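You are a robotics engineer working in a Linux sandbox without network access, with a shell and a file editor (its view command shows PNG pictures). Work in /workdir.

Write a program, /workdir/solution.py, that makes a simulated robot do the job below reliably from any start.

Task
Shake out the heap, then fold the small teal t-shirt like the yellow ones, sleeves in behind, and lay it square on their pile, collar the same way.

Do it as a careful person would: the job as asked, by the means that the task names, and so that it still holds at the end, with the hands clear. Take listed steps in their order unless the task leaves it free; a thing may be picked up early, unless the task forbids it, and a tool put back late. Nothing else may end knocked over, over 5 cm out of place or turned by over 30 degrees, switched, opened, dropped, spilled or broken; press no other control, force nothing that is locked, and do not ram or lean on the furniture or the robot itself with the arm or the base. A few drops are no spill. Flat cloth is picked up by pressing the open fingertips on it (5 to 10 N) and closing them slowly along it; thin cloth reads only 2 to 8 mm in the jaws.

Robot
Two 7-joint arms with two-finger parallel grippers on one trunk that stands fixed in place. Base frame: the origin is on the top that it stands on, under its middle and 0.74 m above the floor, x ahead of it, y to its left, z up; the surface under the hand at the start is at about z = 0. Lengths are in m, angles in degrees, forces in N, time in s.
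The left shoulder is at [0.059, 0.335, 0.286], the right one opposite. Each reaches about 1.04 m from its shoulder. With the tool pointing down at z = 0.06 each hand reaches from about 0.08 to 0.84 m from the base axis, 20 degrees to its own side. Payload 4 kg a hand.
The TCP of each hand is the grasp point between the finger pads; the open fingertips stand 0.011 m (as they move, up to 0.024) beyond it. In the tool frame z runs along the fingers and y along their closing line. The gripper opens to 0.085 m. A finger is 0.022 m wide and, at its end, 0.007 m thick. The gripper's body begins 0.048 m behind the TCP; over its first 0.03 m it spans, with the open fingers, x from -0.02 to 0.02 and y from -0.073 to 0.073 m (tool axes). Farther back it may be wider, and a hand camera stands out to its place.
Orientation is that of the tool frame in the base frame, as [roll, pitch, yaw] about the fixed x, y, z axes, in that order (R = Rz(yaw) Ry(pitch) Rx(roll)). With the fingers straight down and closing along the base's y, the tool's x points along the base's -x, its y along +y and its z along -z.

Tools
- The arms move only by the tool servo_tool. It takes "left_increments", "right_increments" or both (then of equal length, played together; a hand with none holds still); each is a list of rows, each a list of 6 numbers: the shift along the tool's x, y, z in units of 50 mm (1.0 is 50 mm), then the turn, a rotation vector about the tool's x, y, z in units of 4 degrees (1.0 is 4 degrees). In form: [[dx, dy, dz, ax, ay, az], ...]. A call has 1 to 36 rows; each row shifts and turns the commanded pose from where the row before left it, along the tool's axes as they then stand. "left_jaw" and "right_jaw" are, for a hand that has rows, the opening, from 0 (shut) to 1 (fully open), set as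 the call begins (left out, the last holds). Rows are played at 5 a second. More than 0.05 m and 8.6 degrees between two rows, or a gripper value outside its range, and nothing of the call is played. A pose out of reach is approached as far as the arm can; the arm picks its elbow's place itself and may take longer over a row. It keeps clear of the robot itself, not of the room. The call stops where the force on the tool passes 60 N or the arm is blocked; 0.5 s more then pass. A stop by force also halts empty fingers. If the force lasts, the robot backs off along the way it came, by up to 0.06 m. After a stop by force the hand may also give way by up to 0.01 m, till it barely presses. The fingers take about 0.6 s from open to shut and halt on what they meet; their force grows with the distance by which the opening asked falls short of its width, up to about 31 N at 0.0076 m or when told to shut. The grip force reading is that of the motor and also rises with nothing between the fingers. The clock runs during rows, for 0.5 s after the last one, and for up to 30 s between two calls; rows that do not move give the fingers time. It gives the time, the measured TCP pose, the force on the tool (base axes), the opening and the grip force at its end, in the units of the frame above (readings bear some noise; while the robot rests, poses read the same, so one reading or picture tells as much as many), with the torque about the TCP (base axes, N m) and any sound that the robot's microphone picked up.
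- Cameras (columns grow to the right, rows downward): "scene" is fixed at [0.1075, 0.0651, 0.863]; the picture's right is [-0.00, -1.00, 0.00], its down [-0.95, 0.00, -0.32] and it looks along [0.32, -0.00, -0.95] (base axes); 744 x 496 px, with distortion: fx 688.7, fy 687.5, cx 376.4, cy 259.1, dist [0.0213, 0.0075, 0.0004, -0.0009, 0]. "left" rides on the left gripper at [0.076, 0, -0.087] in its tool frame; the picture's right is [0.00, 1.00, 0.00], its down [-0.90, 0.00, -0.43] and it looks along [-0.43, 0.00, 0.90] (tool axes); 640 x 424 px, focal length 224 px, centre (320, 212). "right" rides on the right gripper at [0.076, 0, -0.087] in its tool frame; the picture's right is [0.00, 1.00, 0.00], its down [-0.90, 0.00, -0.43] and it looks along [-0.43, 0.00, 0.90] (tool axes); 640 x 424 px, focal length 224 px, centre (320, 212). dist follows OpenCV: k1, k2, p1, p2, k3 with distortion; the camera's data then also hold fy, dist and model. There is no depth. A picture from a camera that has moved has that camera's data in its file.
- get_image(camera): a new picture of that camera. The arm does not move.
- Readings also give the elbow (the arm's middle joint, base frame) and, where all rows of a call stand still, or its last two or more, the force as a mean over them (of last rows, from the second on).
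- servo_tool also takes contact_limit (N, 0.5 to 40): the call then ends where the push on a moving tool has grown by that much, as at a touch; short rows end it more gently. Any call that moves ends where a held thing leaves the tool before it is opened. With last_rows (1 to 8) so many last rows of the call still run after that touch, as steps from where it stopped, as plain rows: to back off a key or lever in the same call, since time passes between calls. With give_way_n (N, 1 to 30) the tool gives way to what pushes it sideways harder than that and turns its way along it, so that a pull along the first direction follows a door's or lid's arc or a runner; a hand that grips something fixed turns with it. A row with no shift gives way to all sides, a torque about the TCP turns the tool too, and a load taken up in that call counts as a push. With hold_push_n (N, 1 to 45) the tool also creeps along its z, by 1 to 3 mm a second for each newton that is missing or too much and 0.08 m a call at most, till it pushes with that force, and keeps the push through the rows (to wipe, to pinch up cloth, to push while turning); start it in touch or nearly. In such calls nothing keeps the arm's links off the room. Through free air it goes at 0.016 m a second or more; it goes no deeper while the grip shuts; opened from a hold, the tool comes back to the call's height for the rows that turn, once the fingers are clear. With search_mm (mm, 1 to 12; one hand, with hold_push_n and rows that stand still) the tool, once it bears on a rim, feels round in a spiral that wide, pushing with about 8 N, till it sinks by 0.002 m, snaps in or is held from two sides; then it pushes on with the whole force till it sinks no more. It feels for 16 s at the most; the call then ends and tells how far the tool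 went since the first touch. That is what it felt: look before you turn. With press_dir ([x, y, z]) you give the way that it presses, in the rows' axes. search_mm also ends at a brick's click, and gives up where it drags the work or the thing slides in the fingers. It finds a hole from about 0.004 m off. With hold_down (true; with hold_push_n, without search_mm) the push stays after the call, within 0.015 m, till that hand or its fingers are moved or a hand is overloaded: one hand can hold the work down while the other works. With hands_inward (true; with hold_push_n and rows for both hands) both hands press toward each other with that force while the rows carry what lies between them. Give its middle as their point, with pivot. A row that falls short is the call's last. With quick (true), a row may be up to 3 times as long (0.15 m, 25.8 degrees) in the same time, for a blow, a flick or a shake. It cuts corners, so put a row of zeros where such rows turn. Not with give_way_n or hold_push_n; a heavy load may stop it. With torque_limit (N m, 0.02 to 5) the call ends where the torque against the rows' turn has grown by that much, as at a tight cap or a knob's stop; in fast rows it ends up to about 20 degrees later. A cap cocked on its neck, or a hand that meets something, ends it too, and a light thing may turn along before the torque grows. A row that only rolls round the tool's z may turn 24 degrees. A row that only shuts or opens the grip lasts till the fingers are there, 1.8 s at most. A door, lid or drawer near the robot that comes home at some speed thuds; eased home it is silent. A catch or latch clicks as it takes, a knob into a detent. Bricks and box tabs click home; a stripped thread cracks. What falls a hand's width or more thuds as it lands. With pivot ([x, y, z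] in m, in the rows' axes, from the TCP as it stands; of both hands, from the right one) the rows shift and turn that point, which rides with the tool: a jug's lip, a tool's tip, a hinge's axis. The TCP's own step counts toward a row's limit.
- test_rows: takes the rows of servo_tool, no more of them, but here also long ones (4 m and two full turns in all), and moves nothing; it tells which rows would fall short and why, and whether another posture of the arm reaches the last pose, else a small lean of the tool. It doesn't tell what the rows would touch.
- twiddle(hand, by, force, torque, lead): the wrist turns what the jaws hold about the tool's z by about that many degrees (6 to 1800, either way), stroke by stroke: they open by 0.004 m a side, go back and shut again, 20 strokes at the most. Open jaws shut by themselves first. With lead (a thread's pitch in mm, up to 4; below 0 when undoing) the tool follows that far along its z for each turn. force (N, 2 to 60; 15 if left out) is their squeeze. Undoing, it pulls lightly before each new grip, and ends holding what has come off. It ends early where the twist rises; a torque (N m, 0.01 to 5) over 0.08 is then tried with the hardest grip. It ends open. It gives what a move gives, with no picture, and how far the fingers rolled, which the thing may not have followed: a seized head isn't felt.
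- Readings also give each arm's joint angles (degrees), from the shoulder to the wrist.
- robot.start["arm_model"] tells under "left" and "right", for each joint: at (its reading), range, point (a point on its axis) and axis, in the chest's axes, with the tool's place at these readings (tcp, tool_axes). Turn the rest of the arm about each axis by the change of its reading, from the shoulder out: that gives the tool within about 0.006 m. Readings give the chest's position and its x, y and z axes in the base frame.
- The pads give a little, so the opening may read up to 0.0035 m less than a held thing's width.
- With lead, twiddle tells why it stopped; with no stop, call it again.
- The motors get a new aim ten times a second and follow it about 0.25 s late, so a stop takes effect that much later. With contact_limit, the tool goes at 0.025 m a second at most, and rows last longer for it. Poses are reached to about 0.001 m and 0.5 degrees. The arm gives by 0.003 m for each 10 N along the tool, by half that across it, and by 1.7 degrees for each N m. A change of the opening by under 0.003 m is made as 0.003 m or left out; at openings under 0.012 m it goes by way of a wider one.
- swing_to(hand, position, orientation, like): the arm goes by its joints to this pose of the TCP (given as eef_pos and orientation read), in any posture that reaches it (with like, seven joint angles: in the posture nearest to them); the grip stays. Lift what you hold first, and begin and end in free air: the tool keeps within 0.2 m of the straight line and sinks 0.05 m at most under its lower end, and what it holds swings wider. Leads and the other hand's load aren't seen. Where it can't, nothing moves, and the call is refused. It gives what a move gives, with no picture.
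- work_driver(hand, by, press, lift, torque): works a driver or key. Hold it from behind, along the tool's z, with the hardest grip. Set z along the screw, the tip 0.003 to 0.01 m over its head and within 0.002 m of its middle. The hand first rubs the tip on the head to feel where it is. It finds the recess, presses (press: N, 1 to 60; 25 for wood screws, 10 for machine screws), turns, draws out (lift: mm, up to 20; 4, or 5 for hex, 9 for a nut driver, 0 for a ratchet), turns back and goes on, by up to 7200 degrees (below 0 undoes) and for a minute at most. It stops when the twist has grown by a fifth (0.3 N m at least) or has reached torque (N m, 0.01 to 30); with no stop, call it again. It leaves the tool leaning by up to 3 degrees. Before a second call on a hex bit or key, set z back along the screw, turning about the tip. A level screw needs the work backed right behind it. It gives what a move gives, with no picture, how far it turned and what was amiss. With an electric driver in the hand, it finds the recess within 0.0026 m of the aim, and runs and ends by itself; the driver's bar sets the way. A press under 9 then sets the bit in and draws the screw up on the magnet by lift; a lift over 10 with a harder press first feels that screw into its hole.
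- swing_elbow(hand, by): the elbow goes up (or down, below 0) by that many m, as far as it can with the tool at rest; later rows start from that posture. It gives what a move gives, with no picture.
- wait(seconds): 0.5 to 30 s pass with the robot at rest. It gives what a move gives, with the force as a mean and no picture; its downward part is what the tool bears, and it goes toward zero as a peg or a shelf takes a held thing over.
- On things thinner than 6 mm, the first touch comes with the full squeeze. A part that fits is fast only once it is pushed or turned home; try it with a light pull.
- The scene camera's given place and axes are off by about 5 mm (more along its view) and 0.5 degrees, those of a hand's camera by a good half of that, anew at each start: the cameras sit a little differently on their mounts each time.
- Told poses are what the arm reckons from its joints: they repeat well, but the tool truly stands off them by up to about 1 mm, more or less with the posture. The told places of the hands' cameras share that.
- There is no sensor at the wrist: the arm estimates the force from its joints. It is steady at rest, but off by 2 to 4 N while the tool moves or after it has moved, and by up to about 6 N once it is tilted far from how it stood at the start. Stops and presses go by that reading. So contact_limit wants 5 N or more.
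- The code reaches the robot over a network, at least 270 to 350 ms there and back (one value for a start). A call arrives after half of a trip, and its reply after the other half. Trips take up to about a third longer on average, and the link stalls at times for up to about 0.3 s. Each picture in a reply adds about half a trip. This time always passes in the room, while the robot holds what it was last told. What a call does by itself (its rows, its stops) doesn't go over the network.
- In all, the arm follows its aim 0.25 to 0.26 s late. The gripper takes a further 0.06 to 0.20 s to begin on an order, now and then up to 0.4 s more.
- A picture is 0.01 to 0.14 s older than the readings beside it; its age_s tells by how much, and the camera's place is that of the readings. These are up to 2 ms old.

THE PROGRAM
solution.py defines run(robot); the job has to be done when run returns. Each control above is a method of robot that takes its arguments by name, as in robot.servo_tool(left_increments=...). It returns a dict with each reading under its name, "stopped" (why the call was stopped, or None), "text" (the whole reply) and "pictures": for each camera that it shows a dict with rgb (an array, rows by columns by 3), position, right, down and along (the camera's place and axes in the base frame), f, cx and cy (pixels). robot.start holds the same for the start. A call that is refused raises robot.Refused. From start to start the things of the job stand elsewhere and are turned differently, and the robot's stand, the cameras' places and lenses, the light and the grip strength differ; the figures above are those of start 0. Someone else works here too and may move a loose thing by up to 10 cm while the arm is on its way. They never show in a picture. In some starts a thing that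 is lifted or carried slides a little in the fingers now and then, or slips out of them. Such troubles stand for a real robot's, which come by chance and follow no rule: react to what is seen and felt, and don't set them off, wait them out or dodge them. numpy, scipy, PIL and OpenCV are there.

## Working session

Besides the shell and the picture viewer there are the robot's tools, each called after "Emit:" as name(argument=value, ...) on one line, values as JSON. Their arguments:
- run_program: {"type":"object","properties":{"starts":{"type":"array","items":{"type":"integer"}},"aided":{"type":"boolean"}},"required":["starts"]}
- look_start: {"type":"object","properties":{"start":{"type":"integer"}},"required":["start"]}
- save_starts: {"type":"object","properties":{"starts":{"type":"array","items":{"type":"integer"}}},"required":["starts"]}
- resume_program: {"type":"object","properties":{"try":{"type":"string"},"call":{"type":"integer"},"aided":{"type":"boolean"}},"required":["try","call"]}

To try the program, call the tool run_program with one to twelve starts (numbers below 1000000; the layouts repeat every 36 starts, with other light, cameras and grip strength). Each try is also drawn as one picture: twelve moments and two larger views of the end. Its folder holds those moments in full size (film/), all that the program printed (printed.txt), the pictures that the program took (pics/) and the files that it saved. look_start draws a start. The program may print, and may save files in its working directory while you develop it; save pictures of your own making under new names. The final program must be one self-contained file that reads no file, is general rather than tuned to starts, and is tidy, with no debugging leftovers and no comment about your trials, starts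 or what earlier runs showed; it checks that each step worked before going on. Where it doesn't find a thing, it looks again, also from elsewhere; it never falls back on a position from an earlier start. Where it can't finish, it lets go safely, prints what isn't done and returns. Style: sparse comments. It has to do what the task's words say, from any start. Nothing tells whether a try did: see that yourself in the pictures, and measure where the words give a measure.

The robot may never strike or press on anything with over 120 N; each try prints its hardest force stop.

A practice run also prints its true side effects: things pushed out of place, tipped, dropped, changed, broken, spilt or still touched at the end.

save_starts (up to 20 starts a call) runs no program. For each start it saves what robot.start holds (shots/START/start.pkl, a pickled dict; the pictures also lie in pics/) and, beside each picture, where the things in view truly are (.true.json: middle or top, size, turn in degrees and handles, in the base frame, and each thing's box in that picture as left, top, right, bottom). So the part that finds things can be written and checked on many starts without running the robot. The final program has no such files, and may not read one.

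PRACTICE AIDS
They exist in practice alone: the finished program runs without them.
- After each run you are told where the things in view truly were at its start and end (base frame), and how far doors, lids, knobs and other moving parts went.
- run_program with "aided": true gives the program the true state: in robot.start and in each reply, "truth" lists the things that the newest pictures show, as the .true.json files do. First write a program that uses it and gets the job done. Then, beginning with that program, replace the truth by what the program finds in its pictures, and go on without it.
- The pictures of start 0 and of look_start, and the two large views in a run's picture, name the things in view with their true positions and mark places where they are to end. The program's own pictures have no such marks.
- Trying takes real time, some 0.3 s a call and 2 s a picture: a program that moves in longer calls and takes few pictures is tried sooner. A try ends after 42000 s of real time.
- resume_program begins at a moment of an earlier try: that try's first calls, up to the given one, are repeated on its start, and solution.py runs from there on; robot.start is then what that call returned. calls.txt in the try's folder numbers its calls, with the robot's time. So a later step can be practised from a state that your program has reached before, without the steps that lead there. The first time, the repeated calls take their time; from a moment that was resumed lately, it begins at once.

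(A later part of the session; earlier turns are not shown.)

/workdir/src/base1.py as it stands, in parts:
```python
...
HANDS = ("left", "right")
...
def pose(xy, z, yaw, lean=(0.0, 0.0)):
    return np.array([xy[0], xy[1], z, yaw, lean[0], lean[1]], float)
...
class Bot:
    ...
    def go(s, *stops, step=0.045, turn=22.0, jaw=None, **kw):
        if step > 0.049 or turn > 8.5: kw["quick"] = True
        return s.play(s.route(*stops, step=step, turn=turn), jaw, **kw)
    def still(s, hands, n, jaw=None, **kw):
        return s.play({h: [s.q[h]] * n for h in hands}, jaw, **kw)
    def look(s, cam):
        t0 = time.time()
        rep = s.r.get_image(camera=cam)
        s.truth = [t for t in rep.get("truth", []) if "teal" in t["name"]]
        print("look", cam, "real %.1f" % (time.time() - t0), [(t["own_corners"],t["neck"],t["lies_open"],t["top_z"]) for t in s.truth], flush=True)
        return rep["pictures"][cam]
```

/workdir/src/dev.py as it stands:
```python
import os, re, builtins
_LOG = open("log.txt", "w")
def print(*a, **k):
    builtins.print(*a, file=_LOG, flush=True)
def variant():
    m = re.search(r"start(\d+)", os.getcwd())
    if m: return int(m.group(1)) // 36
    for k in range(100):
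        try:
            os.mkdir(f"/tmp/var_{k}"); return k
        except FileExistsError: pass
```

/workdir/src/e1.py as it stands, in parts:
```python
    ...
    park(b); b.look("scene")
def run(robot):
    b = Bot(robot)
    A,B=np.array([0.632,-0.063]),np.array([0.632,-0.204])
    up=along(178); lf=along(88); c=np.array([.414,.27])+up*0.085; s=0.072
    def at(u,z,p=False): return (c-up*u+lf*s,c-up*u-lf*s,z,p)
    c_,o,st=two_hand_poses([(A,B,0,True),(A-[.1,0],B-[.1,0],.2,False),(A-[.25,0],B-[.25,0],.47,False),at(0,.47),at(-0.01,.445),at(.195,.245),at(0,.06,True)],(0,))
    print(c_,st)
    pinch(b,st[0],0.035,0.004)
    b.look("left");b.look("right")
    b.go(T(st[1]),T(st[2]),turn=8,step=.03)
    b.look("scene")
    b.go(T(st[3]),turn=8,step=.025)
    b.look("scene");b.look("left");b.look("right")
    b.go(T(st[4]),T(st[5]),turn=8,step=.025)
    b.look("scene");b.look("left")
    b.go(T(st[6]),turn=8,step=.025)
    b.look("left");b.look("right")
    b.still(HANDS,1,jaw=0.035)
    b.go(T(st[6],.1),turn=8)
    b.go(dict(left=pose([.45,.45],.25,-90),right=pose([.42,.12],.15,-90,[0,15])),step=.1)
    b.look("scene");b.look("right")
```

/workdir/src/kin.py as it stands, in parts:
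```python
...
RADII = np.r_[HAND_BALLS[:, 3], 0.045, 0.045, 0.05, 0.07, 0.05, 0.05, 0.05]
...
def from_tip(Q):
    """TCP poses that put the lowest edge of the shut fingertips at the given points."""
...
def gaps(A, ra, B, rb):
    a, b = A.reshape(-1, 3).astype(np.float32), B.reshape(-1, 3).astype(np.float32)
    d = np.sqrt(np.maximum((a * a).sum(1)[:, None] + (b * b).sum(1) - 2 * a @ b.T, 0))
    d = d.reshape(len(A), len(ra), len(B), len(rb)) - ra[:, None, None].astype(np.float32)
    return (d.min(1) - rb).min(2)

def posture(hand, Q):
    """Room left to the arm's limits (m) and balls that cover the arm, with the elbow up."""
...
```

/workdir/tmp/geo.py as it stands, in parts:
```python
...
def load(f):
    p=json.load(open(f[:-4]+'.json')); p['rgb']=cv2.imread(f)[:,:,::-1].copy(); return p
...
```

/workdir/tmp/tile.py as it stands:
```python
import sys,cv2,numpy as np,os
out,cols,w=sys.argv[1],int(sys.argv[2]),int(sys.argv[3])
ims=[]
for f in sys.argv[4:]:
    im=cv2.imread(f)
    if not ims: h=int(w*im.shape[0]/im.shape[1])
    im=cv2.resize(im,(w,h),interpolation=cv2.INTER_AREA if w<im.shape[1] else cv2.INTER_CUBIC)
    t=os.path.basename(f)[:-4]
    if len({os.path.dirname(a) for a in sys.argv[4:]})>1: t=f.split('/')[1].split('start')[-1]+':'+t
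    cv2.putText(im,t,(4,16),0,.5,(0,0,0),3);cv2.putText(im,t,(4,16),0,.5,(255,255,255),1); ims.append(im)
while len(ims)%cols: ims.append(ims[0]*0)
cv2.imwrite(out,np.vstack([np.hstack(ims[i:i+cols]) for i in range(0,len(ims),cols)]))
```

```bash
cd /workdir && python - <<'E'
s=open('src/e1.py').read()
s=s[:s.index('def run(robot)')]+'''
def run(robot):
    b = Bot(robot)
    th=45; w=0.05; d=np.array([1.0,0.02])
    P=dict(left=np.array([0.428,-0.072]),right=np.array([0.432,-0.2]))
    yaw=dict(left=-90+1,right=90+1)
    def tips(P,z,th,dx=0): return {h:from_tip(pose(P[h]+[dx,0],z,yaw[h],(th,0))+(np.array([0,0,0,0,0,-12]) if h=="left" else np.array([0,0,0,0,0,12]))*(z>0.03)) for h in HANDS}
    s,c=np.sin(np.radians(th)),np.cos(np.radians(th))
    z0=(w/2+0.007)*s-0.003*c
    def sc(ins,dz): return {h:q+[0,0,dz,0,0,0] for h,q in tips(P,z0,th,ins+w/2*c).items()}
    for q in (sc(-0.02,0.1),sc(0.012,0)):
        r=[posture(h,q[h][None]) for h in HANDS]; print([x[0] for x in r],gaps(r[0][1],RADII,r[1][1],RADII))
    b.go(sc(-0.02,0.1),jaw=w,step=.1)
    b.go(sc(-0.02,0.001),turn=8,step=.03)
    b.go(sc(0.012,0.001),turn=8,step=.01)
    b.look("left")
    b.still(HANDS,1,jaw=0)
    b.look("left");b.look("right")
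    b.go(tips(P,.1,30,.05),tips(P,.28,0,.1),turn=8,step=.03)
    b.look("scene")
    Q=dict(left=np.array([0,.331]),right=np.array([0,.203]))
    b.go(tips(Q,.28,-10,.30),tips(Q,.21,-20,.28),turn=8,step=.03)
    b.look("scene");b.look("right")
    b.go(tips(Q,.19,-20,.33),tips(Q,.07,-30,.46),tips(Q,.06,-30,.505),turn=8,step=.02)
    b.look("scene");b.look("right")
    b.still(HANDS,1,jaw=0.03)
    b.go(tips(Q,.08,-30,.54),tips(Q,.15,-20,.55),turn=8,step=.02)
    b.go(dict(left=pose([.45,.5],.25,-90),right=pose([.42,.0],.15,90,[0,25])),step=.1)
    b.look("scene");b.look("right")
'''
open('src/e1.py','w').write(s)
E
cat src/base1.py src/kin.py src/dev.py src/e1.py > solution.py
cd tmp && python - <<'E'
import sys; sys.path.insert(0,'..')
exec(open('../src/base1.py').read()+open('../src/kin.py').read())
for yl,yr in ((-90,90),(90,-90),(-90,-90),(90,90)):
  yaw=dict(left=yl,right=yr); print(yaw)
  P=dict(left=np.array([0.428,-0.072]),right=np.array([0.432,-0.2]))
  Q=dict(left=np.array([0,.331]),right=np.array([0,.203]))
  def tips(P,z,th,dx=0,o=12): return {h:from_tip(pose(P[h]+[dx,0],z,yaw[h],(th,-o if h=='left' else o))) for h in HANDS}
  for q in (tips(P,.02,45,0,0),tips(P,.02,45,0,10),tips(P,.02,30,0,10),tips(P,.28,0,.1),tips(Q,.28,-10,.3),tips(Q,.21,-20,.28),tips(Q,.06,-30,.505),tips(Q,.06,-20,.505,25)):
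    r=[posture(h,q[h][None]) for h in HANDS]; print(np.round([x[0][0] for x in r],3),gaps(r[0][1],RADII,r[1][1],RADII).round(3))
E
```

```text
{'left': -90, 'right': 90}
[ 0.036 -0.072] [[-0.062]]
[ 0.012 -0.099] [[-0.053]]
[ 0.021 -0.053] [[-0.052]]
[0.06  0.065] [[-0.043]]
[0.046 0.063] [[-0.044]]
[0.046 0.07 ] [[-0.044]]
[ 0.048 -0.052] [[-0.045]]
[0.038 0.034] [[0.018]]
{'left': 90, 'right': -90}
[ 0.016 -0.072] [[-0.002]]
[ 0.012 -0.099] [[0.039]]
[ 0.016 -0.053] [[0.041]]
[0.024 0.05 ] [[0.052]]
[ 0.057 -0.   ] [[0.052]]
[ 0.065 -0.002] [[0.051]]
[ 0.048 -0.052] [[0.05]]
[0.066 0.016] [[0.091]]
{'left': -90, 'right': -90}
[ 0.036 -0.072] [[-0.037]]
[ 0.012 -0.099] [[-0.006]]
[ 0.021 -0.053] [[-0.004]]
[0.06 0.05] [[0.006]]
[ 0.046 -0.   ] [[0.005]]
[ 0.046 -0.002] [[0.005]]
[ 0.048 -0.052] [[0.004]]
[0.038 0.016] [[0.067]]
{'left': 90, 'right': 90}
[ 0.016 -0.072] [[-0.033]]
[ 0.012 -0.099] [[-0.005]]
[ 0.016 -0.053] [[-0.003]]
[0.024 0.065] [[0.006]]
[0.057 0.063] [[0.005]]
[0.065 0.07 ] [[0.005]]
[ 0.048 -0.052] [[0.004]]
[0.066 0.034] [[0.067]]
```

```bash
cd /workdir && python - <<'E'
s=open('src/e1.py').read()
s=s[:s.index('def run(robot)')]+'''
def run(robot):
    b = Bot(robot)
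    th=18; w=0.05
    P=dict(left=np.array([0.428,-0.072]),right=np.array([0.432,-0.2]))
    yaw=dict(left=90+1,right=-90+1)
    def tips(P,z,th,dx=0,o=5): return {h:from_tip(pose(P[h]+[dx,0],z,yaw[h],(th,-o if h=='left' else o))) for h in HANDS}
    s,c=np.sin(np.radians(th)),np.cos(np.radians(th))
    z0=(w/2+0.007)*s-0.003*c
    def sc(ins,dz): return tips(P,z0+dz,th,ins+w/2*c)
    b.go(sc(-0.02,0.1),jaw=w,step=.1)
    b.go(sc(-0.015,0.001),turn=8,step=.03)
    b.look("left")
    b.still(HANDS,1,jaw=0)
    b.look("left");b.look("right")
    b.go(tips(P,.1,15,.05),tips(P,.28,0,.1),turn=8,step=.03)
    b.look("scene")
    Q=dict(left=np.array([0,.331]),right=np.array([0,.203]))
    b.go(tips(Q,.28,-5,.30,15),tips(Q,.22,-10,.28,15),turn=8,step=.03)
    b.look("scene");b.look("right")
    b.go(tips(Q,.2,-10,.33,15),tips(Q,.07,-15,.47,20),tips(Q,.056,-15,.515,20),turn=8,step=.02)
    b.look("scene");b.look("right")
    b.still(HANDS,1,jaw=0.04)
    b.go(tips(Q,.08,-15,.53,20),tips(Q,.15,-10,.54,20),turn=8,step=.02)
    b.go(dict(left=pose([.45,.5],.25,90),right=pose([.42,.0],.15,-90,[0,25])),step=.1)
    b.look("scene");b.look("right")
'''
open('src/e1.py','w').write(s)
E
cat src/base1.py src/kin.py src/dev.py src/e1.py > solution.py
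```

```text
(no output)
```

Emit:
resume_program(try="runs/011_start0", call=73, aided=true)

```text
start 0: the program ran to its end; ended at 168 s after 19 calls; force stops 0; side effects: none; picture: runs/013_start0/film.png
truly, at the start (base frame, m): small teal t-shirt middle [0.406, -0.019, 0.031], its own corners (two of the hem, then the upper outer ends) [[0.439, -0.012, 0.008], [0.415, -0.002, 0.001], [0.36, 0.074, 0.001], [0.42, -0.122, 0.002]], the middle of its top edge [0.361, -0.03, 0.002], 21% lying open; folded yellow t-shirt middle [0.414, 0.267, 0.031], turned 88.0 degrees; folded yellow t-shirt middle [0.415, 0.277, 0.01], turned 86.0 degrees
truly, at the end (base frame, m): small teal t-shirt middle [0.435, 0.265, 0.055], its own corners (two of the hem, then the upper outer ends) [[0.367, 0.244, 0.05], [0.35, 0.297, 0.046], [0.419, 0.296, 0.063], [0.381, 0.198, 0.056]], the middle of its top edge [0.312, 0.264, 0.043], 27% lying open; folded yellow t-shirt middle [0.414, 0.267, 0.031], turned 88.0 degrees; folded yellow t-shirt middle [0.415, 0.277, 0.01], turned 86.0 degrees
```

```bash
cd /workdir && cut -c1-220 runs/013_start0/log.txt; python tmp/tile.py tmp/a.jpg 3 620 $(ls runs/013_start0/pics/*.png | tail -n +2)
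```

```text
servo 8 t 139.8 real 2  l:[0.425, -0.0737, 0.1314] F[-0.9, 1.6, -0.1] w0.0505 g0.0 r:[0.4288, -0.2002, 0.1311] F[-0.4, -0.5, 1.3] w0.0496 g0.0
servo 4 t 141.5 real 4  l:[0.4287, -0.0711, 0.0323] F[0.4, -1.4, 0.5] w0.0505 g0.1 r:[0.4323, -0.1999, 0.0322] F[0.0, 0.7, 1.8] w0.0496 g0.0
look left real 3.1 [([[0.622, -0.144, 0.009], [0.632, -0.115, 0.005], [0.531, -0.098, 0.009], [0.568, -0.193, 0.009]], [0.636, -0.13, 0.002], 0.25, 0.047)]
servo 1 t 144.2 real 24  l:[0.43, -0.0715, 0.034] F[2.0, 0.2, 4.2] w0.0065 g30.4 r:[0.4323, -0.1995, 0.0332] F[0.3, 1.1, 3.1] w0.0081 g17.9
look left real 4.7 [([[0.604, -0.153, 0.011], [0.619, -0.109, 0.008], [0.528, -0.097, 0.009], [0.565, -0.193, 0.012]], [0.634, -0.131, 0.002], 0.25, 0.038)]
look right real 6.5 [([[0.604, -0.153, 0.011], [0.619, -0.109, 0.008], [0.528, -0.097, 0.009], [0.565, -0.193, 0.012]], [0.634, -0.131, 0.002], 0.25, 0.038)]
servo 11 t 148.3 real 36  l:[0.5275, -0.072, 0.3038] F[-1.1, 0.0, -0.2] w0.0065 g30.7 r:[0.5334, -0.2005, 0.3052] F[-0.4, -0.9, 0.1] w0.0077 g16.5
look scene real 4.1 [([[0.546, -0.16, 0.11], [0.541, -0.1, 0.093], [0.522, -0.096, 0.171], [0.534, -0.195, 0.133]], [0.512, -0.137, 0.067], 0.08, 0.301)]
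servo 19 t 154.3 real 62  l:[0.2862, 0.3311, 0.2468] F[-2.4, 1.6, -1.9] w0.0059 g31.4 r:[0.2831, 0.2022, 0.2469] F[-0.7, -1.0, 0.3] w0.0077 g17.0
look scene real 5.6 [([[0.299, 0.248, 0.056], [0.3, 0.292, 0.045], [0.274, 0.299, 0.114], [0.271, 0.213, 0.078]], [0.272, 0.267, 0.014], 0.08, 0.247)]
look right real 7.7 [([[0.3, 0.247, 0.056], [0.3, 0.292, 0.045], [0.274, 0.299, 0.114], [0.272, 0.213, 0.078]], [0.273, 0.267, 0.014], 0.08, 0.247)]
servo 16 t 159.4 real 59  l:[0.521, 0.334, 0.0816] F[-1.8, 1.6, -0.4] w0.0059 g31.1 r:[0.5216, 0.2004, 0.0812] F[-1.8, -0.4, 0.8] w0.0077 g16.7
look scene real 6.6 [([[0.368, 0.244, 0.051], [0.351, 0.297, 0.047], [0.42, 0.296, 0.063], [0.381, 0.198, 0.056]], [0.312, 0.264, 0.043], 0.25, 0.085)]
look right real 8.7 [([[0.368, 0.244, 0.051], [0.351, 0.297, 0.047], [0.42, 0.296, 0.063], [0.381, 0.198, 0.056]], [0.312, 0.264, 0.043], 0.25, 0.085)]
servo 1 t 161.9 real 21  l:[0.5209, 0.3339, 0.0821] F[-1.1, 1.4, -1.0] w0.04 g0.0 r:[0.5215, 0.2003, 0.0814] F[-1.7, -1.6, -0.2] w0.0403 g0.2
servo 6 t 164.2 real 11  l:[0.5444, 0.3337, 0.1766] F[-0.3, 1.0, -1.1] w0.04 g0.2 r:[0.5438, 0.2014, 0.1773] F[-2.0, -0.1, -0.5] w0.0403 g0.1
servo 3 t 166.7 real 1  l:[0.4499, 0.5007, 0.2498] F[-1.5, 0.8, -0.5] w0.04 g0.1 r:[0.4201, -0.0005, 0.1497] F[-1.4, -0.8, 1.1] w0.0403 g0.1
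look scene real 0.9 [([[0.367, 0.244, 0.05], [0.35, 0.297, 0.046], [0.419, 0.296, 0.063], [0.381, 0.198, 0.056]], [0.312, 0.264, 0.043], 0.27, 0.075)]
look right real 0.6 [([[0.367, 0.244, 0.05], [0.35, 0.297, 0.046], [0.419, 0.296, 0.063], [0.381, 0.198, 0.056]], [0.312, 0.264, 0.043], 0.27, 0.075)]
```

View /workdir/tmp/a.jpg

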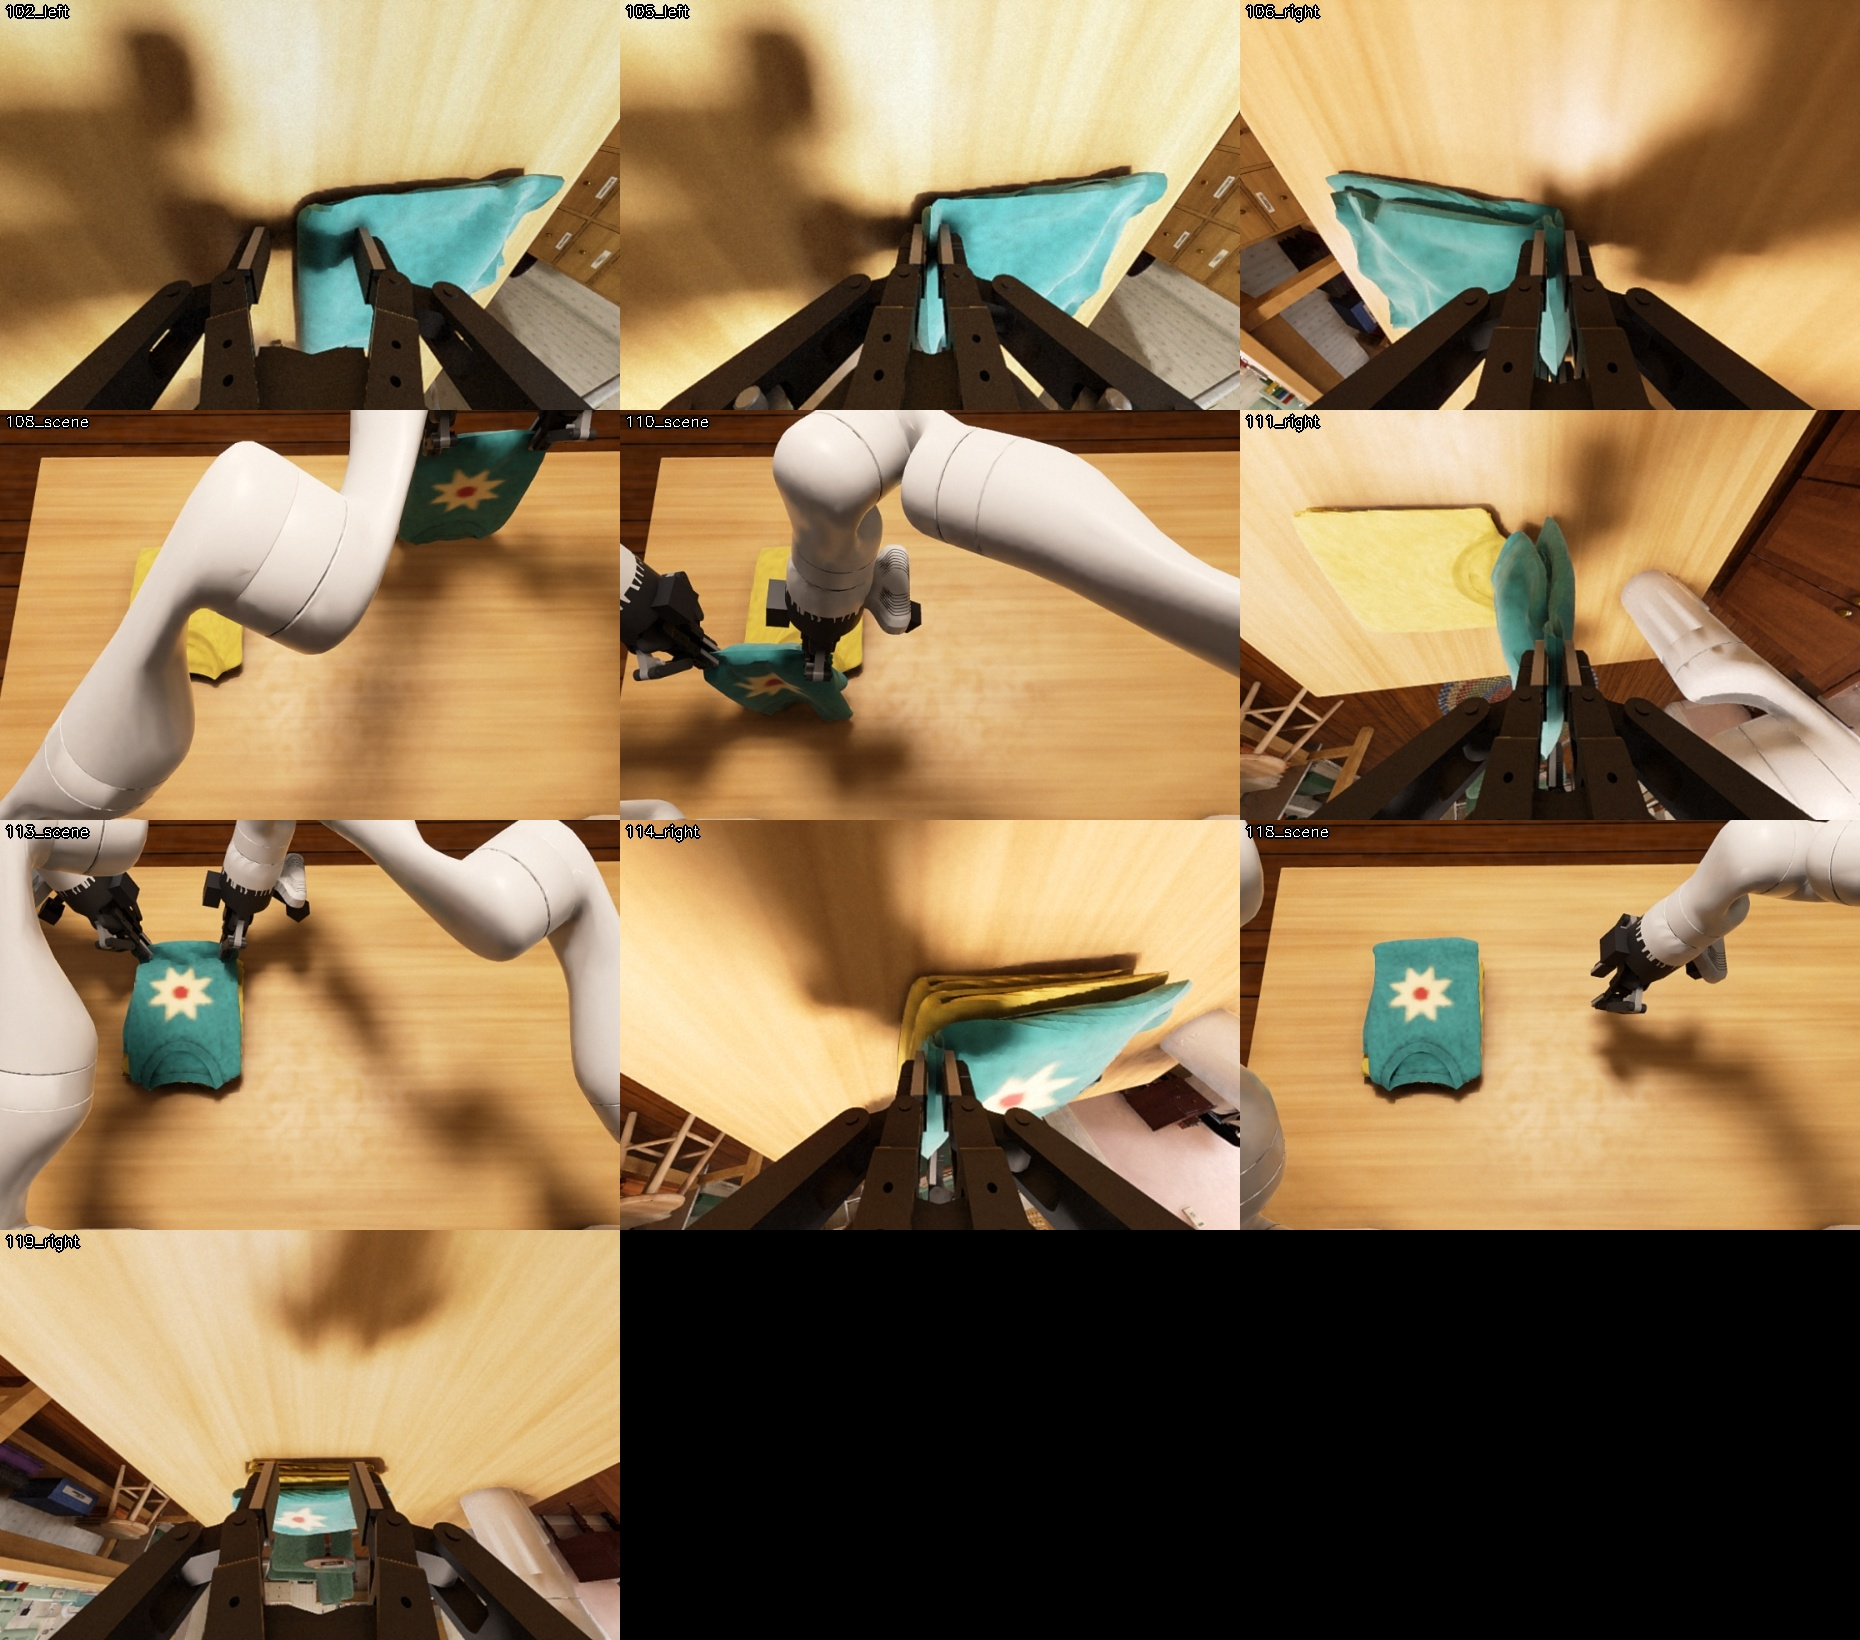

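```bash
cd /workdir && sed -n '/^def run/,$p' runs/008_start0/solution.py; for s in 0 36 72; do echo == $s; cat runs/008_start$s/log.txt runs/008_start$s/printed.txt 2>/dev/null | grep servo | cut -c1-190; done
```

```text
def run(robot):
    b = Bot(robot); v=variant()
    w=[0.03,0.05][v%2]; hold=(v//2)%2; lean=[0,12][(v//4)%2]
    builtins.print(os.getcwd(),v,w,hold,lean)
    P=dict(left=np.array([0.362,0.083]),right=np.array([0.447,-0.117])); Y=dict(left=95,right=-68)
    def at(z): return {h:pose(P[h],z,Y[h],-along(Y[h])*lean) for h in HANDS}
    b.go({h:pose(P[h]+along(Y[h])*0.05,0.2,Y[h]) for h in HANDS},jaw=w,step=0.1)
    b.go(at(0.06),at(tipz(w)+0.003),turn=8)
    b.still(HANDS,4,hold_push_n=7)
    if hold: b.still(HANDS,1,jaw=0,hold_push_n=7)
    else: b.still(HANDS,1,jaw=0)
    b.look("left");b.look("right")
    def pair(x,yc,sep,z,ln=30): return dict(left=pose([x,yc+sep/2],z,90,[0,-ln]),right=pose([x,yc-sep/2],z,-90,[0,ln]))
    b.go(pair(0.4,-0.03,0.28,0.15,15),pair(0.4,-0.1,0.40,0.48),turn=8)
    b.look("scene")
    for sep in np.arange(0.43,0.6,0.02):
        b.go(pair(0.4,-0.1,sep,0.48),turn=8)
        if b.last["right_contact_force"][1]-b.last["left_contact_force"][1]>8: break
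    b.look("scene")
    sep-=0.015
    paths={h:[] for h in HANDS}
    for dz in ([-.1,-.1,0,0]*2 if v%2 else []):
        for h,q in pair(0.4,-0.1,sep,0.48+dz).items(): paths[h].append(q)
    for dx in ([] if v%2 else [.06,.06,-.06,-.06,.06,.06,-.06,-.06,0]):
        for h,q in pair(0.4+dx,-0.1,sep,0.48).items(): paths[h].append(q)
    b.play(paths,quick=True)
    b.look("scene");b.look("left")
    b.go(pair(0.2,-0.08,sep,0.46),pair(0.66,-0.08,sep,0.04),turn=8)
    b.look("scene")
    b.still(HANDS,1,jaw=0.04)
    b.go(pair(0.6,-0.08,sep+.1,0.3),step=0.1)
    b.look("scene")
    for k in range(4): b.still(HANDS,3)
== 0
servo 14 t 4.9 real 3  l:[0.3578, 0.1332, 0.2008] F[0.0, 0.8, -1.5] w0.0301 g0.1 r:[0.466, -0.1634, 0.1996] F[-1.1, -0.5, 0.7] w0.0301 g0.0
servo 5 t 6.8 real 7  l:[0.3606, 0.0825, 0.0272] F[-1.0, -0.5, 1.5] w0.0304 g0.3 r:[0.4467, -0.1167, 0.0271] F[-0.2, -1.4, 0.9] w0.0301 g0.0
servo 4 t 8.4 real 21  l:[0.3608, 0.0826, 0.0267] F[-1.1, 0.1, 7.2] w0.0304 g0.5 r:[0.447, -0.1167, 0.0249] F[-1.2, -1.5, 7.0] w0.0301 g0.2
servo 1 t 14.3 real 88  l:[0.3609, 0.0823, 0.0272] F[-0.6, 0.0, 8.2] w0.0047 g31.2 r:[0.4471, -0.1163, 0.0259] F[-1.1, -1.0, 8.7] w0.0043 g7.4
servo 12 t 18.7 real 66  l:[0.3999, 0.099, 0.4777] F[1.1, 2.9, -1.7] w0.0047 g30.9 r:[0.3996, -0.3001, 0.4766] F[-2.2, 0.3, -0.1] w0.004 g7.5
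servo 1 t 20.4 real 22  l:[0.4001, 0.1149, 0.4795] F[0.1, -0.5, -1.9] w0.0047 g30.7 r:[0.4003, -0.315, 0.4802] F[-2.0, 1.3, 0.0] w0.004 g6.7
servo 1 t 21.5 real 16  l:[0.4004, 0.1256, 0.4799] F[-0.5, -0.7, -2.5] w0.0047 g31.0 r:[0.4001, -0.3247, 0.4802] F[-2.5, 1.0, -0.3] w0.004 g6.8
servo 1 t 22.5 real 16  l:[0.3994, 0.1342, 0.4797] F[1.0, -1.4, -0.6] w0.0047 g31.2 r:[0.3999, -0.3346, 0.4802] F[-1.9, 1.2, -0.6] w0.004 g6.7
servo 1 t 23.6 real 15  l:[0.3998, 0.1449, 0.4797] F[0.1, -3.5, -1.4] w0.0047 g30.9 r:[0.3999, -0.345, 0.4797] F[-1.8, 2.8, -0.4] w0.004 g7.1
servo 1 t 24.7 real 16  l:[0.4001, 0.1541, 0.4803] F[-1.1, -3.3, 0.5] w0.0043 g30.5 r:[0.4, -0.3531, 0.4801] F[-2.5, 5.1, 0.4] w0.004 g6.6
servo 9 t 30.1 real 71  l:[0.3994, 0.1482, 0.4802] F[-1.4, -2.4, -1.7] w0.0043 g30.4 r:[0.3999, -0.3495, 0.4805] F[-1.3, 1.5, 0.6] w0.004 g7.4
servo 19 t 36.5 real 64  l:[0.6607, 0.1674, 0.0401] F[-1.7, -3.3, -0.4] w0.0043 g30.7 r:[0.6612, -0.327, 0.0396] F[-2.5, 2.3, 0.7] w0.004 g7.2
servo 1 t 38.5 real 15  l:[0.661, 0.1686, 0.0396] F[0.1, 0.1, -1.5] w0.0403 g0.1 r:[0.6612, -0.3292, 0.0388] F[-1.6, -0.3, 0.4] w0.04 g0.1
servo 3 t 40.8 real 5  l:[0.6004, 0.2171, 0.2994] F[-0.6, 0.3, -0.5] w0.0403 g0.0 r:[0.6, -0.3756, 0.3] F[-1.5, 0.4, 0.0] w0.04 g0.0
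servo 3 t 43.6 real 1  l:[0.6003, 0.2174, 0.3005] F[-0.8, 0.6, -0.5] w0.0403 g0.0 r:[0.599, -0.3768, 0.2999] F[-1.1, 0.5, -0.1] w0.04 g0.0
servo 3 t 45.2 real 1  l:[0.6003, 0.2174, 0.3004] F[-0.8, 0.6, -0.4] w0.0403 g0.1 r:[0.5991, -0.3767, 0.3] F[-1.2, 0.4, -0.2] w0.04 g0.0
servo 3 t 46.7 real 1  l:[0.6003, 0.2174, 0.3004] F[-0.8, 0.6, -0.5] w0.0403 g0.0 r:[0.5991, -0.3767, 0.3] F[-1.4, 0.4, -0.2] w0.04 g0.0
servo 3 t 48.3 real 1  l:[0.6003, 0.2174, 0.3004] F[-0.8, 0.5, -0.4] w0.0403 g0.0 r:[0.5991, -0.3767, 0.3] F[-1.2, 0.5, -0.1] w0.04 g0.1
== 36
servo 14 t 4.9 real 3  l:[0.3577, 0.1329, 0.2004] F[-0.2, 1.2, -0.2] w0.0503 g0.0 r:[0.4657, -0.1633, 0.1996] F[-0.6, 0.2, 0.5] w0.0503 g0.0
servo 5 t 7.4 real 5  l:[0.3612, 0.0827, 0.0235] F[1.0, -0.5, -0.5] w0.0503 g0.1 r:[0.4462, -0.1178, 0.0242] F[-1.0, -0.5, 2.1] w0.0503 g0.3
servo 4 t 9.0 real 16  l:[0.3619, 0.0827, 0.0209] F[0.5, -0.4, 7.3] w0.0512 g1.7 r:[0.4474, -0.1169, 0.0229] F[-0.9, -1.1, 5.5] w0.0508 g0.5
servo 1 t 14.9 real 76  l:[0.3616, 0.0814, 0.0241] F[-1.4, 0.4, 15.3] w0.0056 g4.7 r:[0.4498, -0.116, 0.0267] F[1.4, 0.5, 11.4] w0.006 g5.5
servo 12 t 19.4 real 62  l:[0.3993, 0.0999, 0.4736] F[1.8, 0.0, -1.8] w0.0044 g24.6 r:[0.4018, -0.3004, 0.4743] F[-0.3, 0.2, -1.4] w0.0053 g3.9
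servo 1 t 20.9 real 18  l:[0.4001, 0.1145, 0.4801] F[1.2, -1.8, -2.3] w0.0044 g24.1 r:[0.4012, -0.3149, 0.4804] F[-0.7, 1.1, -1.5] w0.0053 g2.9
servo 1 t 22.0 real 17  l:[0.3999, 0.1253, 0.4794] F[0.7, -2.1, -3.0] w0.0044 g25.0 r:[0.3992, -0.3244, 0.4802] F[-0.8, 1.5, -1.4] w0.0053 g3.6
servo 1 t 23.2 real 15  l:[0.4005, 0.1346, 0.4805] F[-0.1, -2.5, -2.3] w0.0044 g25.3 r:[0.4002, -0.3353, 0.48] F[-0.2, 3.0, -0.3] w0.0053 g3.5
servo 1 t 24.3 real 15  l:[0.3997, 0.1443, 0.4796] F[0.0, -3.0, -3.8] w0.0044 g24.7 r:[0.3995, -0.3441, 0.4802] F[0.7, 3.7, -0.3] w0.0053 g3.1
servo 1 t 25.5 real 17 stopped in row 1 (right hand): the held thing left the tool; the commanded pose is now the measured one l:[0.4002, 0.1563, 0.4803] F[1.2, -0.5, -2.5] w0.0044 g24.7 r:[
servo 1 t 26.6 real 16  l:[0.3999, 0.165, 0.4798] F[0.7, -0.9, -3.0] w0.0044 g25.3 r:[0.4001, -0.3648, 0.4799] F[-0.4, 1.4, -0.9] w0.0 g20.5
servo 1 t 27.8 real 17  l:[0.4004, 0.1749, 0.4805] F[1.4, -0.8, -3.0] w0.0044 g25.1 r:[0.3998, -0.3751, 0.4807] F[-0.9, 1.7, 0.3] w0.0 g20.3
servo 1 t 28.8 real 15  l:[0.3997, 0.1856, 0.48] F[0.3, -0.2, -3.7] w0.0044 g24.9 r:[0.3998, -0.385, 0.4797] F[-0.6, 0.9, -0.9] w0.0 g20.6
servo 1 t 29.8 real 14  l:[0.3996, 0.1943, 0.4793] F[1.0, -0.5, -3.8] w0.0044 g24.9 r:[0.4009, -0.3952, 0.4796] F[-1.0, 0.9, -0.7] w0.0 g20.3
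servo 8 t 33.4 real 37  l:[0.4004, 0.188, 0.4806] F[-0.3, -0.2, -0.6] w0.0044 g24.5 r:[0.3989, -0.3873, 0.4803] F[0.2, -0.1, -1.0] w0.0 g20.5
servo 19 t 40.8 real 72  l:[0.6595, 0.2051, 0.0398] F[-1.2, 0.5, -0.2] w0.0044 g24.5 r:[0.6604, -0.3665, 0.039] F[-1.4, 0.0, -0.3] w0.0 g20.2
servo 1 t 43.5 real 16  l:[0.6595, 0.2051, 0.0397] F[-0.8, 0.5, -0.3] w0.0405 g0.1 r:[0.6602, -0.3665, 0.0387] F[-1.4, 0.1, -0.2] w0.0399 g0.1
servo 3 t 45.8 real 2  l:[0.6006, 0.2568, 0.2996] F[0.6, 1.7, -0.6] w0.0405 g0.0 r:[0.6012, -0.4179, 0.2992] F[-0.9, -0.1, 0.0] w0.0399 g0.1
servo 3 t 48.5 real 1  l:[0.6006, 0.2569, 0.2995] F[0.6, 1.7, -0.5] w0.0405 g0.0 r:[0.601, -0.4179, 0.3007] F[-1.1, 0.1, -0.4] w0.0399 g0.1
servo 3 t 49.9 real 1  l:[0.6006, 0.2568, 0.2995] F[0.4, 1.7, -0.6] w0.0405 g0.0 r:[0.601, -0.4179, 0.3006] F[-1.1, 0.1, -0.5] w0.0399 g0.0
servo 3 t 51.4 real 1  l:[0.6006, 0.2569, 0.2995] F[0.4, 1.9, -0.6] w0.0405 g0.0 r:[0.601, -0.4179, 0.3007] F[-1.1, 0.2, -0.5] w0.0399 g0.2
servo 3 t 52.9 real 1  l:[0.6006, 0.2568, 0.2995] F[0.6, 1.7, -0.4] w0.0405 g0.1 r:[0.601, -0.4179, 0.3007] F[-1.1, 0.1, -0.5] w0.0399 g0.1
== 72
servo 14 t 4.8 real 3  l:[0.3581, 0.1319, 0.1989] F[1.0, 0.1, 0.8] w0.0304 g0.1 r:[0.4652, -0.1636, 0.1996] F[-1.5, -0.6, 0.0] w0.0299 g0.1
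servo 5 t 7.0 real 6  l:[0.3612, 0.0839, 0.0276] F[0.2, -0.4, 1.6] w0.0308 g0.4 r:[0.4474, -0.1179, 0.0273] F[2.5, -0.1, 0.6] w0.0299 g0.2
servo 4 t 8.6 real 22  l:[0.3618, 0.0834, 0.0262] F[-0.6, 0.9, 6.5] w0.0308 g0.3 r:[0.4474, -0.1177, 0.0266] F[-0.1, -1.8, 8.2] w0.0304 g1.0
servo 1 t 9.8 real 16  l:[0.3614, 0.0831, 0.0267] F[-0.9, -0.7, 8.3] w0.0055 g23.0 r:[0.4481, -0.117, 0.0271] F[0.0, -1.9, 6.5] w0.0035 g23.0
servo 12 t 14.6 real 53  l:[0.3993, 0.0975, 0.4778] F[1.7, 0.3, -0.6] w0.0053 g22.4 r:[0.4005, -0.2983, 0.477] F[0.8, -0.5, -1.7] w0.0035 g22.7
servo 1 t 16.0 real 14  l:[0.3999, 0.1149, 0.4798] F[1.0, -0.7, 0.0] w0.0053 g22.8 r:[0.4002, -0.3155, 0.4804] F[-0.1, 1.3, -1.1] w0.0035 g23.3
servo 1 t 17.7 real 23  l:[0.4003, 0.1248, 0.4803] F[0.4, -0.7, 0.8] w0.0053 g22.7 r:[0.3996, -0.3253, 0.4808] F[-0.1, 0.1, -0.3] w0.0035 g22.9
servo 1 t 18.9 real 22  l:[0.3998, 0.1342, 0.4796] F[0.8, -0.9, 0.0] w0.0053 g22.6 r:[0.3999, -0.3341, 0.4792] F[-1.5, 1.2, -0.8] w0.0035 g22.9
servo 1 t 19.9 real 16  l:[0.4003, 0.1455, 0.4801] F[0.4, -2.1, 0.4] w0.0053 g23.3 r:[0.3992, -0.3452, 0.4803] F[0.6, 2.7, -1.1] w0.0035 g23.2
servo 1 t 20.8 real 17  l:[0.3992, 0.1536, 0.4796] F[1.2, -4.7, 0.7] w0.0053 g22.7 r:[0.4007, -0.3533, 0.4799] F[-0.9, 4.4, -2.0] w0.0035 g22.9
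servo 9 t 26.3 real 78  l:[0.4001, 0.149, 0.48] F[-0.3, -1.6, -0.1] w0.0053 g23.1 r:[0.3995, -0.3484, 0.4801] F[-1.0, 3.3, -1.6] w0.0035 g22.7
servo 19 t 32.6 real 73  l:[0.6608, 0.1672, 0.0411] F[-1.1, -3.2, 0.4] w0.0053 g23.0 r:[0.6599, -0.3283, 0.0394] F[-1.4, 2.2, -0.3] w0.0035 g23.0
servo 1 t 34.6 real 17  l:[0.661, 0.1686, 0.0402] F[-0.1, 0.1, -0.3] w0.0405 g0.2 r:[0.6604, -0.3301, 0.039] F[1.0, -1.2, -1.5] w0.0405 g0.1
servo 3 t 36.0 real 8  l:[0.5986, 0.2161, 0.3003] F[1.3, 0.0, 0.5] w0.0405 g0.2 r:[0.6, -0.3766, 0.2999] F[1.2, -0.1, -1.6] w0.0405 g0.2
servo 3 t 37.8 real 1  l:[0.5988, 0.2165, 0.3] F[1.6, 0.8, 0.6] w0.0405 g0.0 r:[0.6, -0.3764, 0.3005] F[-0.2, -1.5, 0.3] w0.0405 g0.1
servo 3 t 39.2 real 1  l:[0.5988, 0.2165, 0.3] F[1.6, 0.9, 0.7] w0.0405 g0.0 r:[0.6, -0.3764, 0.3006] F[-0.3, -1.5, 0.1] w0.0405 g0.2
servo 3 t 40.6 real 1  l:[0.5988, 0.2165, 0.3] F[1.6, 0.7, 0.6] w0.0405 g0.1 r:[0.6, -0.3764, 0.3006] F[-0.1, -1.5, 0.1] w0.0405 g0.0
servo 3 t 42.0 real 1  l:[0.5988, 0.2165, 0.3] F[1.6, 0.7, 0.6] w0.0405 g0.1 r:[0.6, -0.3764, 0.3006] F[-0.2, -1.4, 0.2] w0.0405 g0.1
```

```bash
cd /workdir && python - <<'E'
import pickle,json,numpy as np
for s in range(0,36,3):
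    d=pickle.load(open(f'shots/{s}/start.pkl','rb'))
    t=json.load(open(f'shots/{s}/pics/000_scene.true.json'))['things']
    print(s,d['chest position'],[x.get('foot_top_z') for x in t[1:]],d['left_eef_pos'],d['right_eef_pos'],d['left_joint angles'][6],d['right_joint angles'][6])
print(d['arm_model']['left']); print({k:v for k,v in d['pictures']['scene'].items() if k!='rgb'}); print({k:v for k,v in d['pictures']['left'].items() if k!='rgb'})
print(set((c,pickle.load(open(f'shots/{s}/start.pkl','rb'))['pictures'][c].get('model')) for s in range(36) for c in ('left','scene')))
print([round(pickle.load(open(f'shots/{s}/start.pkl','rb'))['pictures']['left']['f']) for s in range(36)])
E
```

```text
0 [0.0002, 0.0, 0.2859] [[0.021, 0.042], [-0.002, 0.022]] [0.408, 0.2124, 0.3477] [0.4467, -0.1104, 0.2977] 154.2 138.3
3 [-0.0001, -0.0, 0.2856] [[0.021, 0.042], [-0.002, 0.022]] [0.419, 0.1899, 0.3479] [0.4371, -0.1421, 0.2755] 155.3 141.8
6 [0.0001, -0.0001, 0.286] [[0.021, 0.042], [-0.002, 0.022]] [0.3967, 0.5407, 0.3096] [0.3706, 0.0638, 0.3386] -140.1 128.8
9 [-0.0, -0.0, 0.2857] [[0.021, 0.042], [-0.002, 0.022]] [0.3746, 0.2665, 0.315] [0.4508, -0.0907, 0.2751] -134.5 137.1
12 [0.0003, 0.0, 0.2858] [[0.021, 0.042], [-0.002, 0.022]] [0.4133, 0.4178, 0.3454] [0.3761, 0.0053, 0.297] -159.1 133.4
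15 [-0.0002, -0.0002, 0.2858] [[0.021, 0.042], [-0.002, 0.022]] [0.359, 0.1122, 0.3614] [0.4765, -0.2616, 0.3008] 139.6 153.0
18 [0.0, -0.0001, 0.2859] [[0.021, 0.042], [-0.002, 0.022]] [0.4301, 0.1613, 0.3612] [0.4275, -0.169, 0.3498] 143.1 146.2
21 [-0.0001, 0.0, 0.2859] [[0.021, 0.042], [-0.002, 0.022]] [0.4434, 0.4532, 0.2839] [0.3739, 0.039, 0.2826] -137.5 130.7
24 [0.0002, 0.0001, 0.2858] [[0.021, 0.042], [-0.002, 0.022]] [0.4211, 0.1856, 0.3123] [0.5079, -0.3063, 0.2834] 147.4 151.1
27 [0.0001, 0.0001, 0.286] [[0.021, 0.042], [-0.002, 0.022]] [0.4349, 0.6138, 0.2762] [0.3762, 0.0023, 0.3313] -133.5 134.0
30 [-0.0, -0.0, 0.2856] [[0.021, 0.042], [-0.002, 0.022]] [0.436, 0.4789, 0.2691] [0.3716, 0.0567, 0.3379] -146.6 131.2
33 [-0.0001, -0.0, 0.2857] [[0.021, 0.042], [-0.002, 0.022]] [0.436, 0.1461, 0.2752] [0.4731, -0.2675, 0.321] 136.0 154.0
{'at': [-7.74, 23.89, -48.78, 91.17, 18.51, 73.46, 136.05], 'range': [[-175.0, 175.0], [-126.0, 126.0], [-175.0, 175.0], [2.0, 145.0], [-175.0, 175.0], [-117.0, 117.0], [-175.0, 175.0]], 'point': [[0.06, 0.33, -0.1283], [0.0593, 0.3353, 0.0], [0.1429, 0.3531, 0.1924], [0.2235, 0.3599, 0.3867], [0.3636, 0.2165, 0.3291], [0.4365, 0.1459, 0.2989], [0.4362, 0.1458, 0.1314]], 'axis': [[0.0, 0.0, -1.0], [-0.1348, 0.9909, 0.0], [0.4013, 0.0546, 0.9143], [0.5926, 0.7456, -0.3047], [0.69, -0.6651, -0.2855], [0.6939, 0.7201, -0.0005], [-0.001, 0.0003, -1.0]], 'slides': [False, False, False, False, False, False, False], 'tcp': [0.4361, 0.1458, -0.0106], 'tool_axes': [[-1.0, -0.0003, 0.001], [-0.0003, 1.0, 0.0002], [-0.001, 0.0003, -1.0]]}
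{'position': array([ 0.0672, -0.049 ,  0.9628]), 'right': array([ 0.0095, -1.    ,  0.    ]), 'down': array([-0.9701, -0.0092, -0.2425]), 'along': array([ 0.2425,  0.0023, -0.9702]), 'f': 580.3, 'cx': 376.4, 'cy': 259.1, 'fy': 579.4, 'dist': array([ 0.0213,  0.0075,  0.0004, -0.0009,  0.    ]), 'model': 'radial', 'age_s': 0.038}
{'position': array([0.3588, 0.1453, 0.3615]), 'right': array([-0.0012,  1.    ,  0.0012]), 'down': array([9.032e-01, 5.000e-04, 4.291e-01]), 'along': array([ 0.4291,  0.0016, -0.9032]), 'f': 223.9, 'cx': 320.0, 'cy': 212.0, 'age_s': 0.029}
{('scene', 'radial'), ('left', None)}
[224, 224, 224, 224, 224, 224, 224, 224, 224, 224, 224, 224, 224, 224, 224, 224, 224, 224, 224, 224, 224, 224, 224, 224, 224, 224, 224, 224, 224, 224, 224, 224, 224, 224, 224, 224]
```

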